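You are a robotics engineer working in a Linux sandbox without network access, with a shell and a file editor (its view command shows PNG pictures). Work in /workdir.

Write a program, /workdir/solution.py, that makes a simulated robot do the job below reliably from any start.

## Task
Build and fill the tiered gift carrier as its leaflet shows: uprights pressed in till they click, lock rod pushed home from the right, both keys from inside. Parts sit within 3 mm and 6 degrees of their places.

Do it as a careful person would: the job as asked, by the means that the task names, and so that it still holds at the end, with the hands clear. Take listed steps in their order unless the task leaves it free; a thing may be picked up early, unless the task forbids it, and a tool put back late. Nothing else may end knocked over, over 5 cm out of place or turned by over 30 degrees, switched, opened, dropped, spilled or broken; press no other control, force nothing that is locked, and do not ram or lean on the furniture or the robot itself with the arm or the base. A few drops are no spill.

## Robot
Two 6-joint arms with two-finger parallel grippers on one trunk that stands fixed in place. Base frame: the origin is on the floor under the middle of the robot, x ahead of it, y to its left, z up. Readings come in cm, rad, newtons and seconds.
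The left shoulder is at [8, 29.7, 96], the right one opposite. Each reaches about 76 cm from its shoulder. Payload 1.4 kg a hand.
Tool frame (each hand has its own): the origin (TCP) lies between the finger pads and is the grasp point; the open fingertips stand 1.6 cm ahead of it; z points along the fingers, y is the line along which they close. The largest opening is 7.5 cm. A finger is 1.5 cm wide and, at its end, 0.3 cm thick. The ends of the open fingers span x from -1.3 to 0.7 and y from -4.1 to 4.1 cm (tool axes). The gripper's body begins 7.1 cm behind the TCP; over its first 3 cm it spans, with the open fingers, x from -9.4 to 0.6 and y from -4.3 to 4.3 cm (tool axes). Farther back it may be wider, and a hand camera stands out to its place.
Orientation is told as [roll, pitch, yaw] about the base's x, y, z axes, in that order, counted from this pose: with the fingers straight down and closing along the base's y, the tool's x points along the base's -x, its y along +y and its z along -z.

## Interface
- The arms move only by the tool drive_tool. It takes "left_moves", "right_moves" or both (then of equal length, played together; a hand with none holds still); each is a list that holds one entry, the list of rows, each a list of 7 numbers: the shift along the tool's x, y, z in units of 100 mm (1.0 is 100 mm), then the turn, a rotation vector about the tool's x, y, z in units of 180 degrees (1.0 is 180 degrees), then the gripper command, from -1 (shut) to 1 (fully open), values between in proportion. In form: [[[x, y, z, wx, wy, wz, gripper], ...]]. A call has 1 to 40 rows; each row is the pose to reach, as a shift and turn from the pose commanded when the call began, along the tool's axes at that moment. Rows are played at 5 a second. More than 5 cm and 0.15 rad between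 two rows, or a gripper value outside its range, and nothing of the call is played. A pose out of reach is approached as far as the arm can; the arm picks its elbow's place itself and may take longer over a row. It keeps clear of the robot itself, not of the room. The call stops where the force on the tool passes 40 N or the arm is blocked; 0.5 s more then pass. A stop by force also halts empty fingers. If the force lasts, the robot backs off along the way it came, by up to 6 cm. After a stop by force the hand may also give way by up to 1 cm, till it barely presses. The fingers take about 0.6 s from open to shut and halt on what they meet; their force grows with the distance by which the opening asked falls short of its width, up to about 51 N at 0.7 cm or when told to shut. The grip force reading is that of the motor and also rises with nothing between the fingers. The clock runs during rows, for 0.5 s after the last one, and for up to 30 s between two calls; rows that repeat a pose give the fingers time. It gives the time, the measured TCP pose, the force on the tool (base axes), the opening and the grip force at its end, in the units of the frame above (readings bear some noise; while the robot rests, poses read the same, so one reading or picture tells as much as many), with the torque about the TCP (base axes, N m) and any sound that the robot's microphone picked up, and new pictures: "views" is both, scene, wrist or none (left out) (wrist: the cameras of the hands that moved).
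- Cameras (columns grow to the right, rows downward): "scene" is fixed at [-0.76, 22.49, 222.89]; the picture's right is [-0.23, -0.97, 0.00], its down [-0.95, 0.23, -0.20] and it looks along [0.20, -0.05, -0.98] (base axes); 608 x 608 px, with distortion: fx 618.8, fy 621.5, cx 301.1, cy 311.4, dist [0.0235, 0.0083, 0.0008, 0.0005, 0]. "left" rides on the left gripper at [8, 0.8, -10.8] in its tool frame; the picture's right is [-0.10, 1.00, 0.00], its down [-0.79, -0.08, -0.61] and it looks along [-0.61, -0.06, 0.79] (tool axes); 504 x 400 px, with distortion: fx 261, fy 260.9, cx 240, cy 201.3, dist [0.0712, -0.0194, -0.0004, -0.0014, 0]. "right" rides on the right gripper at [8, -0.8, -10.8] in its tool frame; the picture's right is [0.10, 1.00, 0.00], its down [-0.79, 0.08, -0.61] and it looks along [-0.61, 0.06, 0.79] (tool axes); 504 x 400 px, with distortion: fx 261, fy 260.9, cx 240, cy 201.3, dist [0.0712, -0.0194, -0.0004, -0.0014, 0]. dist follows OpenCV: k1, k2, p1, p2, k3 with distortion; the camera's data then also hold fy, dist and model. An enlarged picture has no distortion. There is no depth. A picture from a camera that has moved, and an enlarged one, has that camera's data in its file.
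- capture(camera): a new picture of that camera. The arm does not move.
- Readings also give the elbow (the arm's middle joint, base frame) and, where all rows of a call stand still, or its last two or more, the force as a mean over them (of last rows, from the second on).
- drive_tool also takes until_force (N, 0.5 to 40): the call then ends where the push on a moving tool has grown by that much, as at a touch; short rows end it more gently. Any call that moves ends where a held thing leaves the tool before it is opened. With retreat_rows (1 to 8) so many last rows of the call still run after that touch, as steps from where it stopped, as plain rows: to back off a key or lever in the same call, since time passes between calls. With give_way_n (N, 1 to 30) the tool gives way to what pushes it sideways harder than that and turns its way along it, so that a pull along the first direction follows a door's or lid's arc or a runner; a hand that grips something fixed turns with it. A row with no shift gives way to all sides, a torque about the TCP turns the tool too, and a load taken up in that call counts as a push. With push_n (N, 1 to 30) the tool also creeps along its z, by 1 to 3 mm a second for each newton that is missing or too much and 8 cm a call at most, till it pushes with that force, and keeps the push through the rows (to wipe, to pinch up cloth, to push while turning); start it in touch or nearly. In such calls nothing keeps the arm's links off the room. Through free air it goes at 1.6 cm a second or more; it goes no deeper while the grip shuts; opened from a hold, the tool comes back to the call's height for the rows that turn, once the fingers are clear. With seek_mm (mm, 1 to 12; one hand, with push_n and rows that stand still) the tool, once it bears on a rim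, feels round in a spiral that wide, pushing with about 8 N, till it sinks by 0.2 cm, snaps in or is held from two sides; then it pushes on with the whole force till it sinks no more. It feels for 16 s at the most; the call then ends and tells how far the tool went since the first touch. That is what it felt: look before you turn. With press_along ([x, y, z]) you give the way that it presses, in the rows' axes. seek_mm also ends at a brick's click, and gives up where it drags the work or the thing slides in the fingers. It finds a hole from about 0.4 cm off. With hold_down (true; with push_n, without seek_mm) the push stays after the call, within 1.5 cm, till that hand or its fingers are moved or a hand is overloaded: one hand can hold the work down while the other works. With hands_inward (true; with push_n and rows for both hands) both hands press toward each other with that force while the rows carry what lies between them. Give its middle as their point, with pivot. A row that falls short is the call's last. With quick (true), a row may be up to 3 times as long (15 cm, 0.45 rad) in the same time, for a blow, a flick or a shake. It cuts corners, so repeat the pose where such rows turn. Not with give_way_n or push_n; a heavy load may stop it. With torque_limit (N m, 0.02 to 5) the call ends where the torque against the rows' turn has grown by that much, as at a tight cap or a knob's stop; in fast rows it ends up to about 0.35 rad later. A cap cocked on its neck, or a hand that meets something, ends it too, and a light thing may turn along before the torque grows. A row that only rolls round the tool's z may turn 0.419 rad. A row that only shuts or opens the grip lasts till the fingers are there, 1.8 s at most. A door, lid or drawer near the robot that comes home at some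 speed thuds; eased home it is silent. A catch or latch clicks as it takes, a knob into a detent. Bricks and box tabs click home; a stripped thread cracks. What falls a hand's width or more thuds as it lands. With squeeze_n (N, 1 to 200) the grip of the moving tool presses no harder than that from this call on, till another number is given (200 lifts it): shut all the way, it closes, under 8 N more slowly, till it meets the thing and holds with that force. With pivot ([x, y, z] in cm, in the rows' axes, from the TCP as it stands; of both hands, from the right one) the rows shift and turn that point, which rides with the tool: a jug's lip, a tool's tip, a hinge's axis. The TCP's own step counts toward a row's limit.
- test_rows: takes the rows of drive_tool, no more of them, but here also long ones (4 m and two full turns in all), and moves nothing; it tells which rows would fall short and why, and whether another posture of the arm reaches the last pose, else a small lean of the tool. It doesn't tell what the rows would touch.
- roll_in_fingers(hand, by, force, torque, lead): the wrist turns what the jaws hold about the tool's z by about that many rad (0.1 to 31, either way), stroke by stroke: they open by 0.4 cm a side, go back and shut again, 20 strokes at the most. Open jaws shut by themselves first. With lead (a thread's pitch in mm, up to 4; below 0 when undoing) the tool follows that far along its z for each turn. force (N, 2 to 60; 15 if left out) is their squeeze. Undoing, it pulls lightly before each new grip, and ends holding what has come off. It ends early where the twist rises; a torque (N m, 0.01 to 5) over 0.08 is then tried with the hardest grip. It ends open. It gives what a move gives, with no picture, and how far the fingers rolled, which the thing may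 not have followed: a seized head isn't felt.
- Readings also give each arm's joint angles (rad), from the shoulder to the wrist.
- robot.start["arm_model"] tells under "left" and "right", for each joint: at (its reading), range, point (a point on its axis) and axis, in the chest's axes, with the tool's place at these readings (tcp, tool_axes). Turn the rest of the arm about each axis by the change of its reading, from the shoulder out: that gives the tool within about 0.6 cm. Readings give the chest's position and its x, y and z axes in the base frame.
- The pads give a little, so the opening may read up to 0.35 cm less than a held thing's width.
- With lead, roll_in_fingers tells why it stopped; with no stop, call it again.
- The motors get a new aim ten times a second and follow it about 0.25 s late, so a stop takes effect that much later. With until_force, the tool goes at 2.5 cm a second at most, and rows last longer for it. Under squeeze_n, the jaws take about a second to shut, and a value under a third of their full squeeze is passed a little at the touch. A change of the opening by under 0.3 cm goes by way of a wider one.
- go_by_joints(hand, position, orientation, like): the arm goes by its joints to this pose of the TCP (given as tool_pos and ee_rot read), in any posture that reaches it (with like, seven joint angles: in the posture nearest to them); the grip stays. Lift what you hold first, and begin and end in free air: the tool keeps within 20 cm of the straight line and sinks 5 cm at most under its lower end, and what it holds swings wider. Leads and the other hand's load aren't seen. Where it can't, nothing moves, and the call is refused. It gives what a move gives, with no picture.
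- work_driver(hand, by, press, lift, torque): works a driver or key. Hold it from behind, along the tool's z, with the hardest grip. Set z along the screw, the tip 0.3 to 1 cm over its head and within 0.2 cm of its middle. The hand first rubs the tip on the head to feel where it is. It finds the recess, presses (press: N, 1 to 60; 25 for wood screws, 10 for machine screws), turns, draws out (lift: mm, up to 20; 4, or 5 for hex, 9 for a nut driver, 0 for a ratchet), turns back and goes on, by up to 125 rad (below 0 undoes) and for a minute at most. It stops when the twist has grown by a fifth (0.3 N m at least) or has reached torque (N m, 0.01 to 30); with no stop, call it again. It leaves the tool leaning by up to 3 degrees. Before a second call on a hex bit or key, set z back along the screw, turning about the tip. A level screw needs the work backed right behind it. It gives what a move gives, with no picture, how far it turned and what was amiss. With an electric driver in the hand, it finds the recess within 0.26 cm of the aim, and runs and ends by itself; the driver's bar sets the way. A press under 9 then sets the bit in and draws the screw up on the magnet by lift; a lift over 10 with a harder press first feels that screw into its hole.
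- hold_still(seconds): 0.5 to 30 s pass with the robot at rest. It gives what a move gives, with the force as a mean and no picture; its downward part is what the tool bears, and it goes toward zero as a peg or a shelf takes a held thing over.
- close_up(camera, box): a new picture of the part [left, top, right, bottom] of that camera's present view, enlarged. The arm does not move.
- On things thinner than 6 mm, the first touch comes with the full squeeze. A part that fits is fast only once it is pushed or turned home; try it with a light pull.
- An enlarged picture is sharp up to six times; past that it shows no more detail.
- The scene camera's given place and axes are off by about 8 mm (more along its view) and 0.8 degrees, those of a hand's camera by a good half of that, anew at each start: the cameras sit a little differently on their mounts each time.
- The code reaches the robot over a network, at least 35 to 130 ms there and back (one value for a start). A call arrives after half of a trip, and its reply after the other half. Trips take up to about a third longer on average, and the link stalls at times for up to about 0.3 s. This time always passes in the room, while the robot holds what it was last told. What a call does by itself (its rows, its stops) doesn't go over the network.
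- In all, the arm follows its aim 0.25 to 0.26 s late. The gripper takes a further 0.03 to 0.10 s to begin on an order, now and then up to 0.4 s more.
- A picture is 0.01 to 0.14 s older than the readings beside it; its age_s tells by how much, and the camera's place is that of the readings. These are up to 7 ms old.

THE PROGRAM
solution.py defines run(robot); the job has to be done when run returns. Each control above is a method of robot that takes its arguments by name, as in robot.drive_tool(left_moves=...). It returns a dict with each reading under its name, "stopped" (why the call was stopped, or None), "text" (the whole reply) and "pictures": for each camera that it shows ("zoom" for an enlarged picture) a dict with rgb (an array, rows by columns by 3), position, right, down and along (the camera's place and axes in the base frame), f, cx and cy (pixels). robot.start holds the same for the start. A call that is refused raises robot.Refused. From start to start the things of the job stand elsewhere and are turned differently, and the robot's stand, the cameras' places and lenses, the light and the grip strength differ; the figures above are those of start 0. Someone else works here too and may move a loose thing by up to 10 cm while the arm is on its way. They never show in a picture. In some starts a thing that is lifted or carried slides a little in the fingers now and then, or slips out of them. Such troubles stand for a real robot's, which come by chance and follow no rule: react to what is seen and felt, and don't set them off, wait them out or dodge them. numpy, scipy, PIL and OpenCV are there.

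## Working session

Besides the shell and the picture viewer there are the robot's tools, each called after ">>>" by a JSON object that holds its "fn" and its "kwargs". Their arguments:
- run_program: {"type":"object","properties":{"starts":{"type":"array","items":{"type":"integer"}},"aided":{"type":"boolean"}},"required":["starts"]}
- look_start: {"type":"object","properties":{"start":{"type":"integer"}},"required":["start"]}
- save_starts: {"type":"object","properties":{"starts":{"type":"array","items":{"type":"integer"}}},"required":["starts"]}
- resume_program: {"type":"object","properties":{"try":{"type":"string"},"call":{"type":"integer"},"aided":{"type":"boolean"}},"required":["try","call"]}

Start 0 reads:
time: 0.0
left_tool_pos: [30.65, 25.07, 101.84]
left_ee_rot: [0.005, -0.002, 0.0]
left_contact_force: [-0.4, -0.1, 0.4]
left_ft_torque: [0.01, -0.01, 0.03]
left_opening: 7.5
left_grasp_force: 0.0
left_joint angles: [0.171, 0.093, 0.0, 1.574, 1.473, 1.576, 0.171]
left_elbow: [10.39, 29.2, 122.31]
right_tool_pos: [30.21, -38.55, 95.55]
right_ee_rot: [-0.014, 0.012, -0.002]
right_contact_force: [0.0, 0.5, -0.4]
right_ft_torque: [-0.01, -0.03, 0.03]
right_opening: 7.5
right_grasp_force: 0.0
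right_joint angles: [-0.283, 0.113, 0.0, 1.806, 1.23, 1.587, -0.281]
right_elbow: [10.8, -31.41, 122.21]
chest position: [0.01, -0.01, 96.01]
chest axes: [[1.0, -0.0002, 0.0], [0.0002, 1.0, 0.0], [0.0, 0.0, 1.0]]
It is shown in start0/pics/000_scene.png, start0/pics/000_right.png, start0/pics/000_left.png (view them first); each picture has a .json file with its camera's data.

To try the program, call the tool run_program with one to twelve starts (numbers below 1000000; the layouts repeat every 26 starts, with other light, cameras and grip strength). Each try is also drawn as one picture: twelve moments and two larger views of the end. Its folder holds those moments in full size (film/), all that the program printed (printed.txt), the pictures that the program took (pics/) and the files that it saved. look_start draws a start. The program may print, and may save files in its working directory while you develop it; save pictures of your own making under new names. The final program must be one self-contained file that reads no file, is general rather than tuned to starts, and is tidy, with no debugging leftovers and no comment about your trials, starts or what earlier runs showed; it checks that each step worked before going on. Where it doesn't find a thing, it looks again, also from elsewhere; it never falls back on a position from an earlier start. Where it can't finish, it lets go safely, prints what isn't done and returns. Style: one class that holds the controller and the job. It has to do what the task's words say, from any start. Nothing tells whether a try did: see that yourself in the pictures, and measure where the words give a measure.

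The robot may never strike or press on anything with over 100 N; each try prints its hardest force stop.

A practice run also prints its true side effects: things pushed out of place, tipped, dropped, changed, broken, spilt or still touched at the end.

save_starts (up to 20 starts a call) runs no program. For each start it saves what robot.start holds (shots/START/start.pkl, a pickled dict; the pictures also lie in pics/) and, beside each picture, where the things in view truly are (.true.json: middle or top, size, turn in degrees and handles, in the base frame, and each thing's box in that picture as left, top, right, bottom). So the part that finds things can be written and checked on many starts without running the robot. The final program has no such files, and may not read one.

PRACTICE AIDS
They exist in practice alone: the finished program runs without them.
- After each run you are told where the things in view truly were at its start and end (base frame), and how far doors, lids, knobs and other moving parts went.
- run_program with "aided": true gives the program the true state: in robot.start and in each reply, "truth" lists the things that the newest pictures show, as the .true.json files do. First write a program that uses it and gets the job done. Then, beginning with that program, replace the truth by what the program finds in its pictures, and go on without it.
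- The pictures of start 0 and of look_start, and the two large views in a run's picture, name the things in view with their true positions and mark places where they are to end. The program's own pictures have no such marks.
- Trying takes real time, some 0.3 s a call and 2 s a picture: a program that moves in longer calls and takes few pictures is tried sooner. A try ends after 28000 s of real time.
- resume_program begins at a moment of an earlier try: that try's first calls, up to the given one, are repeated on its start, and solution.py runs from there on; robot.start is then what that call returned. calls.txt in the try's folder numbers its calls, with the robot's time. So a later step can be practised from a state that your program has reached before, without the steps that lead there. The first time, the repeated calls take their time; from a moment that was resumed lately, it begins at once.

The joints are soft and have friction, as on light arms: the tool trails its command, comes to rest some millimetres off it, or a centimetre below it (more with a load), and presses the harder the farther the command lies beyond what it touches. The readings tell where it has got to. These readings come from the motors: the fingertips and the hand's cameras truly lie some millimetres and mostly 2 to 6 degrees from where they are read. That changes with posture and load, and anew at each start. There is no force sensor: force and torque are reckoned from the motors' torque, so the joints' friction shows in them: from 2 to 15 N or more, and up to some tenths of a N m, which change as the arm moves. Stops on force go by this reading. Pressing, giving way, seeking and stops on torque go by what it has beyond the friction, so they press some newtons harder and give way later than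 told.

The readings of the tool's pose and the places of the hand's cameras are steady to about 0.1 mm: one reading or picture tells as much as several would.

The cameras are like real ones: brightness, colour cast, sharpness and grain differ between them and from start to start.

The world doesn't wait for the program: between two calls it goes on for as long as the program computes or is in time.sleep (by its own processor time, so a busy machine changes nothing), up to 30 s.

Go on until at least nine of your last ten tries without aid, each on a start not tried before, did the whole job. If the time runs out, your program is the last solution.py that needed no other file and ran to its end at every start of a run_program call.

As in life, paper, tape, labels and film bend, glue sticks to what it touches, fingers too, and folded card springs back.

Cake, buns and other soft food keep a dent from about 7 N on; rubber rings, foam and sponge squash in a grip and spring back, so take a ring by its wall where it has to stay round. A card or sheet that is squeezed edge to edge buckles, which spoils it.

```bash
cd /workdir; ls -laR . | head -50; nproc; free -g; python3 -V
```

```text
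.:
total 16
drwxr-xr-x  4 agent agent 4096 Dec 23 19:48 .
drwxr-xr-x 22 root  root  4096 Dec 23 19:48 ..
drwxr-xr-x  2 agent agent 4096 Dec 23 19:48 pics
drwxr-xr-x  3 agent agent 4096 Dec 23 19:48 start0

./pics:
total 8
drwxr-xr-x 2 agent agent 4096 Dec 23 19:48 .
drwxr-xr-x 4 agent agent 4096 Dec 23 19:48 ..

./start0:
total 12
drwxr-xr-x 3 agent agent 4096 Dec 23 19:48 .
drwxr-xr-x 4 agent agent 4096 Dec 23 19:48 ..
drwxr-xr-x 2 agent agent 4096 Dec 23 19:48 pics

./start0/pics:
total 1076
drwxr-xr-x 2 agent agent   4096 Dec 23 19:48 .
drwxr-xr-x 3 agent agent   4096 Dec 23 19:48 ..
-rw-r--r-- 1 agent agent    277 Jan  1  1970 000_left.json
-rw-r--r-- 1 agent agent 311932 Jan  1  1970 000_left.png
-rw-r--r-- 1 agent agent    278 Jan  1  1970 000_right.json
-rw-r--r-- 1 agent agent 298093 Jan  1  1970 000_right.png
-rw-r--r-- 1 agent agent    273 Jan  1  1970 000_scene.json
-rw-r--r-- 1 agent agent 464951 Jan  1  1970 000_scene.png
2
               total        used        free      shared  buff/cache   available
Mem:               3           0           3           0           0           3
Swap:              0           0           0
Python 3.13.15
```

View /workdir/start0/pics/000_scene.png

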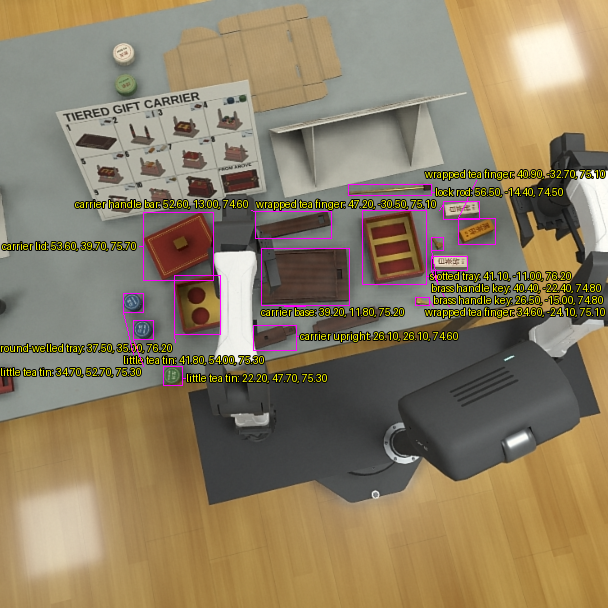

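View /workdir/start0/pics/000_right.png

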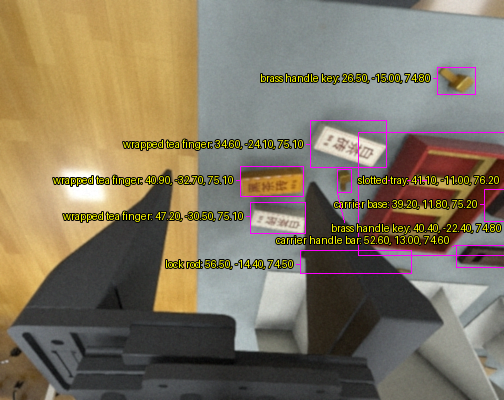

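View /workdir/start0/pics/000_left.png

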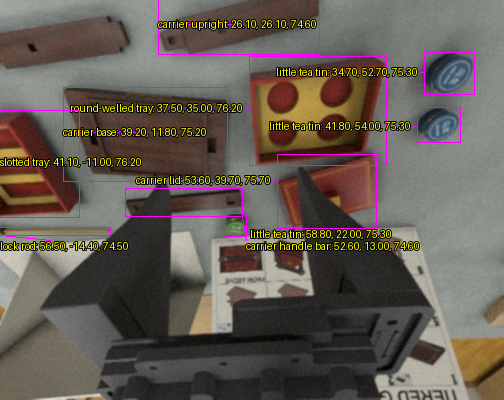

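>>> {"fn": "save_starts", "kwargs": {"starts": [0,1,2,3,4,5,6,7,8,9,10,11,12]}}

```text
shots/0: start.pkl, pics/000_scene.true.json, pics/000_right.true.json, pics/000_left.true.json
shots/1: start.pkl, pics/000_scene.true.json, pics/000_right.true.json, pics/000_left.true.json
shots/2: start.pkl, pics/000_scene.true.json, pics/000_right.true.json, pics/000_left.true.json
shots/3: start.pkl, pics/000_scene.true.json, pics/000_right.true.json, pics/000_left.true.json
shots/4: start.pkl, pics/000_scene.true.json, pics/000_right.true.json, pics/000_left.true.json
shots/5: start.pkl, pics/000_scene.true.json, pics/000_right.true.json, pics/000_left.true.json
shots/6: start.pkl, pics/000_scene.true.json, pics/000_right.true.json, pics/000_left.true.json
shots/7: start.pkl, pics/000_scene.true.json, pics/000_right.true.json, pics/000_left.true.json
shots/8: start.pkl, pics/000_scene.true.json, pics/000_right.true.json, pics/000_left.true.json
shots/9: start.pkl, pics/000_scene.true.json, pics/000_right.true.json, pics/000_left.true.json
shots/10: start.pkl, pics/000_scene.true.json, pics/000_right.true.json, pics/000_left.true.json
shots/11: start.pkl, pics/000_scene.true.json, pics/000_right.true.json, pics/000_left.true.json
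shots/12: start.pkl, pics/000_scene.true.json, pics/000_right.true.json, pics/000_left.true.json
```

```bash
cd /workdir; cat start0/pics/*.json; pip list 2>/dev/null
```

```text
{"position": [22.71, 25.74, 112.65], "right": [0.0984, 0.9952, 0.0053], "down": [0.7861, -0.0809, 0.6128], "along": [0.6102, -0.0561, -0.7903], "f": 261.0, "cx": 240.0, "cy": 201.3, "fy": 260.9, "dist": [0.0712, -0.0194, -0.0004, -0.0014, 0], "model": "radial", "age_s": 0.047}{"position": [22.34, -39.28, 106.35], "right": [-0.0952, 0.9954, -0.0128], "down": [0.7945, 0.0837, 0.6015], "along": [0.5998, 0.0472, -0.7988], "f": 261.0, "cx": 240.0, "cy": 201.3, "fy": 260.9, "dist": [0.0712, -0.0194, -0.0004, -0.0014, 0], "model": "radial", "age_s": 0.025}{"position": [-0.76, 22.49, 222.89], "right": [-0.2299, -0.9732, 0.0], "down": [-0.953, 0.2251, -0.2027], "along": [0.1973, -0.0466, -0.9792], "f": 618.8, "cx": 301.1, "cy": 311.4, "fy": 621.5, "dist": [0.0235, 0.0083, 0.0008, 0.0005, 0], "model": "radial", "age_s": 0.042}
```

```bash
cd /workdir; ls -R shots/0; cat shots/0/pics/000_scene.true.json; echo; python3 -c "
import pickle,pprint
s=pickle.load(open('shots/0/start.pkl','rb'))
for k,v in s.items():
    if k=='pictures':
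        for c,p in v.items():
            print(c,{a:(b.shape if hasattr(b,'shape') else b) for a,b in p.items()})
    else:
        print(k); pprint.pprint(v,width=200)
import numpy,scipy,cv2,PIL
print(numpy.__version__,scipy.__version__,cv2.__version__,PIL.__version__)
"
```

```text
shots/0:
pics
start.pkl

shots/0/pics:
000_left.json
000_left.png
000_left.true.json
000_right.json
000_right.png
000_right.true.json
000_scene.json
000_scene.png
000_scene.true.json
{"time_s": 0.0, "things": [{"name": "carrier base", "centre": [39.2, 11.8, 75.2], "size": [21.4, 13.2, 2.4], "yaw": -101.0, "tilt": 0, "foot_top_z": [74.0, 76.4], "box": [261, 248, 349, 305]}, {"name": "round-welled tray", "centre": [37.5, 35.0, 76.2], "size": [16.0, 12.0, 4.5], "yaw": -90.0, "tilt": 0, "foot_top_z": [74.0, 78.5], "box": [174, 275, 220, 334]}, {"name": "slotted tray", "centre": [41.1, -11.0, 76.2], "size": [16.0, 12.0, 4.5], "yaw": -3.0, "tilt": 0, "foot_top_z": [74.0, 78.5], "box": [362, 210, 426, 284]}, {"name": "little tea tin", "centre": [22.2, 47.7, 75.3], "size": [4.2, 4.2, 2.6], "yaw": 165.0, "tilt": 0, "foot_top_z": [74.0, 76.6], "box": [163, 366, 182, 385]}, {"name": "little tea tin", "centre": [41.8, 54.0, 75.3], "size": [4.2, 4.2, 2.6], "yaw": 21.0, "tilt": 0, "foot_top_z": [74.0, 76.6], "box": [123, 293, 143, 312]}, {"name": "little tea tin", "centre": [34.7, 52.7, 75.3], "size": [4.2, 4.2, 2.6], "yaw": -17.0, "tilt": 0, "foot_top_z": [74.0, 76.6], "box": [133, 320, 153, 339]}, {"name": "little tea tin", "centre": [58.8, 22.0, 75.3], "size": [4.2, 4.2, 2.6], "yaw": 74.0, "tilt": 0, "foot_top_z": [74.0, 76.6]}, {"name": "wrapped tea finger", "centre": [34.6, -24.1, 75.1], "size": [3.0, 8.4, 2.2], "yaw": -13.0, "tilt": 0, "foot_top_z": [74.0, 76.2], "box": [431, 256, 467, 270]}, {"name":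 "wrapped tea finger", "centre": [40.9, -32.7, 75.1], "size": [3.0, 8.4, 2.2], "yaw": -170.0, "tilt": 0, "foot_top_z": [74.0, 76.2], "box": [458, 218, 495, 244]}, {"name": "wrapped tea finger", "centre": [47.2, -30.5, 75.1], "size": [3.0, 8.4, 2.2], "yaw": -7.0, "tilt": 0, "foot_top_z": [74.0, 76.2], "box": [443, 201, 479, 219]}, {"name": "carrier lid", "centre": [53.6, 39.7, 75.7], "size": [16.0, 12.0, 3.4], "yaw": -76.0, "tilt": 0, "foot_top_z": [74.0, 77.4], "box": [143, 212, 213, 280]}, {"name": "lock rod", "centre": [56.5, -14.4, 74.5], "size": [21.3, 1.5, 1.5], "yaw": -99.0, "tilt": 1, "foot_top_z": [73.6, 75.5], "box": [348, 184, 431, 195]}, {"name": "carrier handle bar", "centre": [52.6, 13.0, 74.6], "size": [21.4, 3.6, 1.2], "yaw": -90.0, "tilt": 0, "foot_top_z": [74.0, 75.2], "box": [255, 211, 331, 238]}, {"name": "brass handle key", "centre": [26.5, -15.0, 74.8], "size": [3.3, 1.4, 1.6], "yaw": -113.0, "tilt": 0, "foot_top_z": [74.0, 75.6], "box": [415, 297, 429, 305]}, {"name": "brass handle key", "centre": [40.4, -22.4, 74.8], "size": [3.3, 1.4, 1.6], "yaw": 20.0, "tilt": 0, "foot_top_z": [74.0, 75.6], "box": [431, 237, 443, 250]}, {"name": "carrier upright", "centre": [26.1, 26.1, 74.6], "size": [1.2, 3.6, 18.8], "yaw": -86.0, "tilt": 90, "foot_top_z": [74.0, 75.2], "box": [253, 325, 296, 350]}]}
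stopped
None
text
('time: 0.0\n'
 'left_tool_pos: [30.65, 25.07, 101.84]\n'
 'left_ee_rot: [0.005, -0.002, 0.0]\n'
 'left_contact_force: [-0.4, -0.1, 0.4]\n'
 'left_ft_torque: [0.01, -0.01, 0.03]\n'
 'left_opening: 7.5\n'
 'left_grasp_force: 0.0\n'
 'left_joint angles: [0.171, 0.093, 0.0, 1.574, 1.473, 1.576, 0.171]\n'
 'left_elbow: [10.39, 29.2, 122.31]\n'
 'right_tool_pos: [30.21, -38.55, 95.55]\n'
 'right_ee_rot: [-0.014, 0.012, -0.002]\n'
 'right_contact_force: [0.0, 0.5, -0.4]\n'
 'right_ft_torque: [-0.01, -0.03, 0.03]\n'
 'right_opening: 7.5\n'
 'right_grasp_force: 0.0\n'
 'right_joint angles: [-0.283, 0.113, 0.0, 1.806, 1.23, 1.587, -0.281]\n'
 'right_elbow: [10.8, -31.41, 122.21]\n'
 'chest position: [0.01, -0.01, 96.01]\n'
 'chest axes: [[1.0, -0.0002, 0.0], [0.0002, 1.0, 0.0], [0.0, 0.0, 1.0]]')
time
0.0
left_tool_pos
[30.65, 25.07, 101.84]
left_ee_rot
[0.005, -0.002, 0.0]
left_contact_force
[-0.4, -0.1, 0.4]
left_ft_torque
[0.01, -0.01, 0.03]
left_opening
7.5
left_grasp_force
0.0
left_joint angles
[0.171, 0.093, 0.0, 1.574, 1.473, 1.576, 0.171]
left_elbow
[10.39, 29.2, 122.31]
right_tool_pos
[30.21, -38.55, 95.55]
right_ee_rot
[-0.014, 0.012, -0.002]
right_contact_force
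[0.0, 0.5, -0.4]
right_ft_torque
[-0.01, -0.03, 0.03]
right_opening
7.5
right_grasp_force
0.0
right_joint angles
[-0.283, 0.113, 0.0, 1.806, 1.23, 1.587, -0.281]
right_elbow
[10.8, -31.41, 122.21]
chest position
[0.01, -0.01, 96.01]
chest axes
[[1.0, -0.0002, 0.0], [0.0002, 1.0, 0.0], [0.0, 0.0, 1.0]]
scene {'position': (3,), 'right': (3,), 'down': (3,), 'along': (3,), 'f': 618.8, 'cx': 301.1, 'cy': 311.4, 'fy': 621.5, 'dist': (5,), 'model': 'radial', 'age_s': 0.042, 'rgb': (608, 608, 3)}
right {'position': (3,), 'right': (3,), 'down': (3,), 'along': (3,), 'f': 261.0, 'cx': 240.0, 'cy': 201.3, 'fy': 260.9, 'dist': (5,), 'model': 'radial', 'age_s': 0.025, 'rgb': (400, 504, 3)}
left {'position': (3,), 'right': (3,), 'down': (3,), 'along': (3,), 'f': 261.0, 'cx': 240.0, 'cy': 201.3, 'fy': 260.9, 'dist': (5,), 'model': 'radial', 'age_s': 0.047, 'rgb': (400, 504, 3)}
arm_model
{'left': {'at': [0.17104, 0.09338, 0.0, 1.57481, 1.47236, 1.57673, 0.17157],
          'axis': [[0.0, 0.0, -1.0], [0.1703, 0.9854, 0.0], [0.0, 0.0, 0.0], [0.1703, 0.9854, 0.0], [0.1703, 0.9854, 0.0], [0.9854, -0.1703, 0.001], [-0.002, -0.0057, 1.0]],
          'point': [[6.0, 30.0, -4.09], [7.97, 29.66, 0.0], [7.97, 29.66, 0.0], [10.4, 29.24, 26.29], [35.0, 24.99, 29.87], [38.9, 24.32, 22.48], [35.01, 25.01, 18.94]],
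          'range': [[-2.58309, 3.01942], [-1.53589, 2.05949], [0.0, 0.0], [0.03491, 3.05433], [-1.53589, 1.53589], [0.03491, 3.10669], [-2.05949, 2.05949]],
          'slides': [False, False, False, False, False, False, False],
          'tcp': [30.64, 25.08, 5.83],
          'tool_axes': [[-1.0, -0.0005, -0.002], [-0.0005, 1.0, 0.0057], [0.002, 0.0057, -1.0]]},
 'right': {'at': [-0.28205, 0.11345, 0.0, 1.80572, 1.22976, 1.58668, -0.28117],
           'axis': [[0.0, 0.0, 1.0], [0.2783, 0.9605, 0.0], [0.0, 0.0, 0.0], [0.2783, 0.9605, 0.0], [0.2783, 0.9605, 0.0], [-0.9605, 0.2783, 0.0074], [-0.0116, -0.0132, -0.9998]],
           'point': [[6.0, -30.0, -4.09], [7.92, -30.55, 0.0], [7.92, -30.55, 0.0], [10.79, -31.39, 26.23], [34.88, -38.36, 23.51], [38.62, -39.45, 16.08], [34.78, -38.4, 12.58]],
           'range': [[-2.58309, 3.01942], [-1.53589, 2.05949], [0.0, 0.0], [0.03491, 3.05433], [-1.53589, 1.53589], [0.03491, 3.10669], [-2.05949, 2.05949]],
           'slides': [False, False, False, False, False, False, False],
           'tcp': [30.23, -38.57, -0.47],
           'tool_axes': [[-0.9999, 0.0008, 0.0115], [0.0007, 0.9999, -0.0132], [-0.0116, -0.0132, -0.9998]]}}
2.3.5 1.16.1 4.12.0 12.3.0
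```

>>> {"fn": "look_start", "kwargs": {"start": 1}}

```text
time: 0.0
left_tool_pos: [31.37, 11.38, 98.53]
left_ee_rot: [-0.01, -0.002, -0.004]
left_contact_force: [-0.1, 0.2, 0.1]
left_ft_torque: [0.03, 0.02, 0.02]
left_opening: 7.49
left_grasp_force: 0.0
left_joint angles: [0.555, 0.297, 0.0, 1.463, 1.375, 1.564, 0.552]
left_elbow: [14.32, 24.89, 121.2]
right_tool_pos: [25.3, -47.28, 98.78]
right_ee_rot: [-0.019, 0.01, -0.002]
right_contact_force: [0.5, -0.3, 0.5]
right_ft_torque: [-0.01, 0.01, 0.0]
right_opening: 7.49
right_grasp_force: 0.2
right_joint angles: [-0.618, 0.077, 0.0, 1.717, 1.344, 1.592, -0.616]
right_elbow: [9.3, -32.3, 122.31]
chest position: [0.01, 0.01, 96.01]
chest axes: [[1.0, -0.0002, 0.0], [0.0002, 1.0, 0.0], [0.0, 0.0, 1.0]]
pictures: runs/002_start1/pics/000_scene.png, runs/002_start1/pics/000_right.png, runs/002_start1/pics/000_left.png
```

View /workdir/runs/002_start1/pics/000_scene.png

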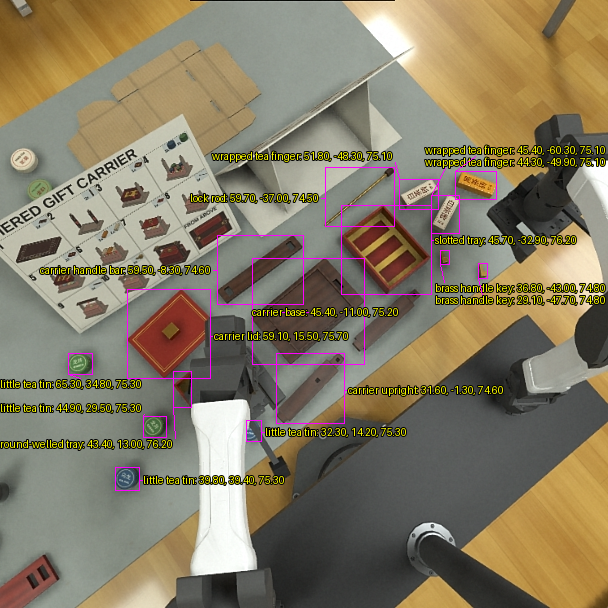

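```bash
cd /workdir; mkdir -p tmp; python3 -c "
import cv2,numpy as np
ims=[cv2.imread(f'shots/{i}/pics/000_scene.png') for i in range(1,7)]
print([i.shape for i in ims])
ims=[cv2.resize(i,(608,608)) for i in ims]
cv2.imwrite('tmp/m1.png',np.vstack([np.hstack(ims[:3]),np.hstack(ims[3:])]))
ims=[cv2.imread(f'shots/{i}/pics/000_scene.png') for i in range(7,13)]
ims=[cv2.resize(i,(608,608)) for i in ims]
cv2.imwrite('tmp/m2.png',np.vstack([np.hstack(ims[:3]),np.hstack(ims[3:])]))
"
```

```text
[(608, 608, 3), (608, 608, 3), (608, 608, 3), (608, 608, 3), (608, 608, 3), (608, 608, 3)]
```

View /workdir/tmp/m1.png

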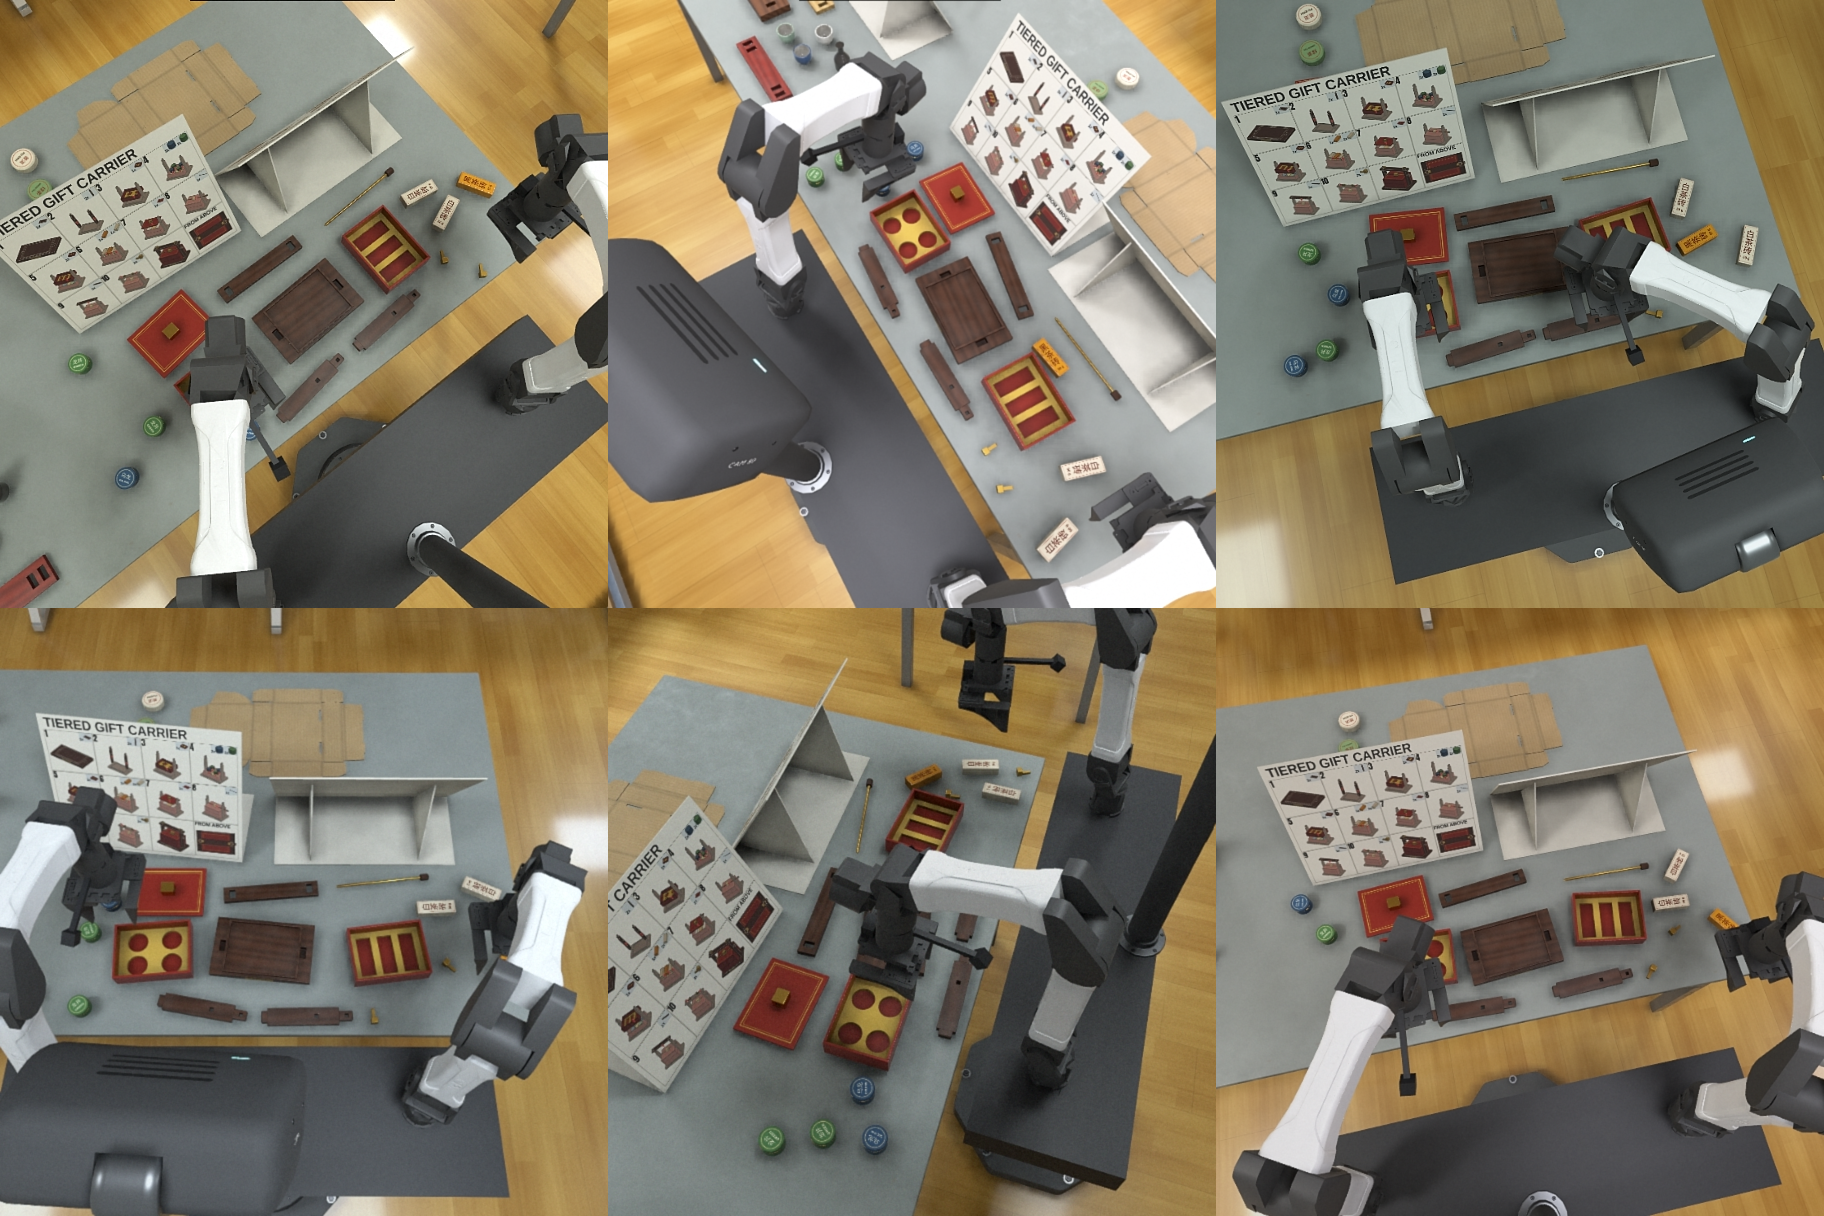

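```bash
cd /workdir; cat > solution.py <<'EOF'
import numpy as np, cv2, pickle
def run(robot):
    print([a for a in dir(robot) if not a.startswith('_')])
    print(robot.start.get('truth'))
    def cu(name, box):
        r = robot.close_up(camera='scene', box=box)
        p = r['pictures']['zoom']
        print(name, {k:(v.shape if hasattr(v,'shape') and k=='rgb' else v) for k,v in p.items()}, r['text'], r.keys())
        cv2.imwrite(name+'.png', p['rgb'][...,::-1])
    cu('leaf', [35,115,285,290])
    cu('leaf1', [40,140,150,250])
    cu('leaf2', [160,120,270,230])
    cu('leaf3', [65,185,175,295])
    cu('leaf4', [170,175,280,285])
    cu('base', [240,290,355,390])
    cu('bar', [250,245,350,320])
    cu('up', [330,345,430,410])
    cu('rod', [340,235,450,310])
    cu('tray', [345,270,450,360])
    cu('keys', [410,300,490,380])
EOF
```

```text
(no output)
```

>>> {"fn": "run_program", "kwargs": {"starts": [6], "aided": true}}

```text
start 6: the program ran to its end; ended at 1 s after 11 calls; force stops 0; side effects: none; picture: runs/003_start6/film.png
truly, at the start (base frame, cm): carrier base middle [48.2, -5.3, 75.2], turned -86.0 degrees; round-welled tray middle [48.6, 16.0, 76.2], turned -92.0 degrees; slotted tray middle [49.9, -28.7, 76.2], turned -99.0 degrees; little tea tin middle [59.5, 36.1, 75.3], turned -53.0 degrees; little tea tin middle [68.2, 41.2, 75.3], turned -5.0 degrees; little tea tin middle [42.8, 31.0, 75.3], turned 171.0 degrees; little tea tin middle [36.9, 21.4, 75.3], turned -34.0 degrees; wrapped tea finger middle [51.0, -44.7, 75.1], turned -4.0 degrees; wrapped tea finger middle [43.1, -56.0, 75.1], turned -57.0 degrees; wrapped tea finger middle [60.1, -49.1, 75.1], turned 49.0 degrees; carrier lid middle [63.7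, 19.8, 75.7], turned -86.0 degrees; lock rod middle [62.1, -32.0, 74.5], turned -92.0 degrees; carrier handle bar middle [64.0, -1.4, 74.6], turned -83.0 degrees; brass handle key middle [35.8, -35.4, 74.8], turned 138.0 degrees; brass handle key middle [44.6, -44.2, 74.8], turned -66.0 degrees; carrier upright middle [35.8, 5.8, 74.6], turned -94.0 degrees
truly, at the end (base frame, cm): carrier base middle [48.2, -5.3, 75.2], turned -86.0 degrees; round-welled tray middle [48.6, 16.0, 76.2], turned -92.0 degrees; slotted tray middle [49.9, -28.7, 76.2], turned -99.0 degrees; little tea tin middle [59.5, 36.1, 75.3], turned -53.0 degrees; little tea tin middle [68.2, 41.2, 75.3], turned -5.0 degrees; little tea tin middle [42.8, 31.0, 75.3], turned 171.0 degrees; little tea tin middle [36.9, 21.4, 75.3], turned -34.0 degrees; wrapped tea finger middle [51.0, -44.7, 75.1], turned -4.0 degrees; wrapped tea finger middle [43.1, -56.0, 75.1], turned -57.0 degrees; wrapped tea finger middle [60.1, -49.1, 75.1], turned 49.0 degrees; carrier lid middle [63.7, 19.8, 75.7], turned -86.0 degrees; lock rod middle [62.1, -32.0, 74.5], turned -92.0 degrees; carrier handle bar middle [64.0, -1.4, 74.6], turned -83.0 degrees; brass handle key middle [35.8, -35.4, 74.8], turned 138.0 degrees; brass handle key middle [44.6, -44.2, 74.8], turned -66.0 degrees; carrier upright middle [35.8, 5.8, 74.6], turned -94.0 degrees
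 f, cx and cy of its own', 'truth', 'pictures'])
base {'position': array([ 15.98,   1.28, 187.11]), 'right': array([-0.2058, -0.9786,  0.    ]), 'down': array([-0.9237,  0.1943, -0.3303]), 'along': array([ 0.3232, -0.068 , -0.9439]), 'f': 2644.6, 'cx': 322.9, 'cy': 153.5, 'age_s': 0.124, 'rgb': (608, 608, 3)} 5.29 times; it has an f, cx and cy of its own dict_keys(['stopped', 'text', '5.29 times; it has an f, cx and cy of its own', 'truth', 'pictures'])
bar {'position': array([ 15.98,   1.28, 187.11]), 'right': array([-0.2058, -0.9786,  0.    ]), 'down': array([-0.9237,  0.1943, -0.3303]), 'along': array([ 0.3232, -0.068 , -0.9439]), 'f': 3042.9, 'cx': 310.5, 'cy': 478.9, 'age_s': 0.121, 'rgb': (608, 608, 3)} 6.08 times; it has an f, cx and cy of its own dict_keys(['stopped', 'text', '6.08 times; it has an f, cx and cy of its own', 'truth', 'pictures'])
up {'position': array([ 15.98,   1.28, 187.11]), 'right': array([-0.2058, -0.9786,  0.    ]), 'down': array([-0.9237,  0.1943, -0.3303]), 'along': array([ 0.3232, -0.068 , -0.9439]), 'f': 3050.2, 'cx': -176.3, 'cy': -96.6, 'age_s': 0.141, 'rgb': (608, 608, 3)} 6.10 times; it has an f, cx and cy of its own dict_keys(['stopped', 'text', '6.10 times; it has an f, cx and cy of its own', 'truth', 'pictures'])
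rod {'position': array([ 15.98,   1.28, 187.11]), 'right': array([-0.2058, -0.9786,  0.    ]), 'down': array([-0.9237,  0.1943, -0.3303]), 'along': array([ 0.3232, -0.068 , -0.9439]), 'f': 2773.4, 'cx': -215.5, 'cy': 518.6, 'age_s': 0.114, 'rgb': (608, 608, 3)} 5.54 times; it has an f, cx and cy of its own dict_keys(['stopped', 'text', '5.54 times; it has an f, cx and cy of its own', 'truth', 'pictures'])
tray {'position': array([ 15.98,   1.28, 187.11]), 'right': array([-0.2058, -0.9786,  0.    ]), 'down': array([-0.9237,  0.1943, -0.3303]), 'along': array([ 0.3232, -0.068 , -0.9439]), 'f': 2906.3, 'cx': -255.0, 'cy': 282.9, 'age_s': 0.11, 'rgb': (608, 608, 3)} 5.81 times; it has an f, cx and cy of its own dict_keys(['stopped', 'text', '5.81 times; it has an f, cx and cy of its own', 'truth', 'pictures'])
keys {'position': array([ 15.98,   1.28, 187.11]), 'right': array([-0.2058, -0.9786,  0.    ]), 'down': array([-0.9237,  0.1943, -0.3303]), 'along': array([ 0.3232, -0.068 , -0.9439]), 'f': 3826.8, 'cx': -831.6, 'cy': 86.6, 'age_s': 0.13, 'rgb': (608, 608, 3)} 7.65 times; it has an f, cx and cy of its own dict_keys(['stopped', 'text', '7.65 times; it has an f, cx and cy of its own', 'truth', 'pictures'])
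```

```bash
cd /workdir; ls -R runs/003_start6; head -c 1500 runs/003_start6/printed.txt; cat runs/003_start6/calls.txt; ls
```

```text
runs/003_start6:
bar.png
base.png
calls.txt
film
film.png
keys.png
leaf.png
leaf1.png
leaf2.png
leaf3.png
leaf4.png
pics
printed.txt
rod.png
solution.py
tray.png
up.png

runs/003_start6/film:
00_0s.png
01_0s.png
02_0s.png
03_0s.png
04_0s.png
05_0s.png
06_1s.png
07_1s.png
08_1s.png
09_1s.png
10_1s.png
11_1s.png

runs/003_start6/pics:
000_left.json
000_left.png
000_right.json
000_right.png
000_scene.json
000_scene.png
001_zoom.json
001_zoom.png
002_zoom.json
002_zoom.png
003_zoom.json
003_zoom.png
004_zoom.json
004_zoom.png
005_zoom.json
005_zoom.png
006_zoom.json
006_zoom.png
007_zoom.json
007_zoom.png
008_zoom.json
008_zoom.png
009_zoom.json
009_zoom.png
010_zoom.json
010_zoom.png
011_zoom.json
011_zoom.png
['Refused', 'start']
[{'name': 'carrier base', 'centre': [48.2, -5.3, 75.2], 'size': [21.4, 13.2, 2.4], 'yaw': -86.0, 'tilt': 0, 'foot_top_z': [74.0, 76.4]}, {'name': 'round-welled tray', 'centre': [48.6, 16.0, 76.2], 'size': [16.0, 12.0, 4.5], 'yaw': -92.0, 'tilt': 0, 'foot_top_z': [74.0, 78.5]}, {'name': 'slotted tray', 'centre': [49.9, -28.7, 76.2], 'size': [16.0, 12.0, 4.5], 'yaw': -99.0, 'tilt': 0, 'foot_top_z': [74.0, 78.5]}, {'name': 'little tea tin', 'centre': [59.5, 36.1, 75.3], 'size': [4.2, 4.2, 2.6], 'yaw': -53.0, 'tilt': 0, 'foot_top_z': [74.0, 76.6]}, {'name': 'little tea tin', 'centre': [68.2, 41.2, 75.3], 'size': [4.2, 4.2, 2.6], 'yaw': -5.0, 'tilt': 0, 'foot_top_z': [74.0, 76.6]}, {'name': 'little tea tin', 'centre': [42.8, 31.0, 75.3], 'size': [4.2, 4.2, 2.6], 'yaw': 171.0, 'tilt': 0, 'foot_top_z': [74.0, 76.6]}, {'name': 'little tea tin', 'centre': [36.9, 21.4, 75.3], 'size': [4.2, 4.2, 2.6], 'yaw': -34.0, 'tilt':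 0, 'foot_top_z': [74.0, 76.6]}, {'name': 'wrapped tea finger', 'centre': [51.0, -44.7, 75.1], 'size': [3.0, 8.4, 2.2], 'yaw': -4.0, 'tilt': 0, 'foot_top_z': [74.0, 76.2]}, {'name': 'wrapped tea finger', 'centre': [43.1, -56.0, 75.1], 'size': [3.0, 8.4, 2.2], 'yaw': -57.0, 'tilt': 0, 'foot_top_z': [74.0, 76.2]}, {'name': 'wrapped tea finger', 'centre': [60.1, -49.1, 75.1], 'size': [3.0, 8.4, 2.2], 'yaw': 49.0, 'tilt': 0, 'foot_top_z': [74.0, 76.2]}, {'name': 'carrier lid', 'centre': [63.7, 19.8, 75.7], 'size': [16.0, 12.0, 3.4], 'yaw': -86.0, 'tilt1 0.1 s close_up
2 0.2 s close_up
3 0.4 s close_up
4 0.5 s close_up
5 0.6 s close_up
6 0.7 s close_up
7 0.9 s close_up
8 1.0 s close_up
9 1.1 s close_up
10 1.3 s close_up
11 1.4 s close_up
pics
runs
shots
solution.py
start0
tmp
```

View /workdir/runs/003_start6/film.png

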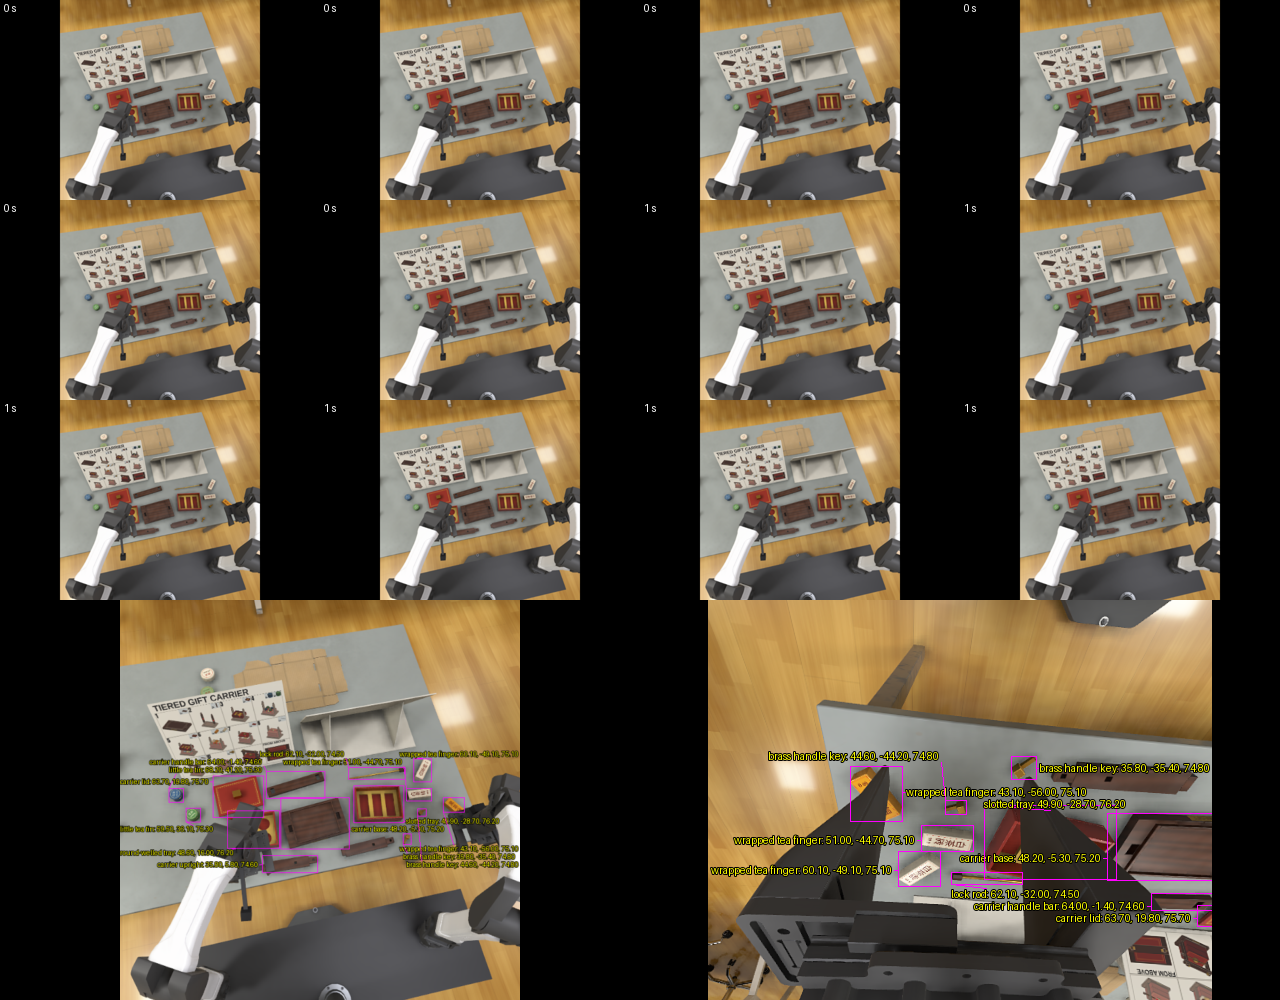

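```bash
cd /workdir/runs/003_start6; python3 -c "
import cv2,numpy as np
ims=[cv2.imread(f'leaf{i}.png') for i in range(1,5)]
cv2.imwrite('../../tmp/leaf.png',np.vstack([np.hstack(ims[:2]),np.hstack(ims[2:])]))
ims=[cv2.imread(f'{i}.png') for i in ['base','bar','up','rod','tray','keys']]
cv2.imwrite('../../tmp/parts.png',np.vstack([np.hstack(ims[:3]),np.hstack(ims[3:])]))
"
```

```text
(no output)
```

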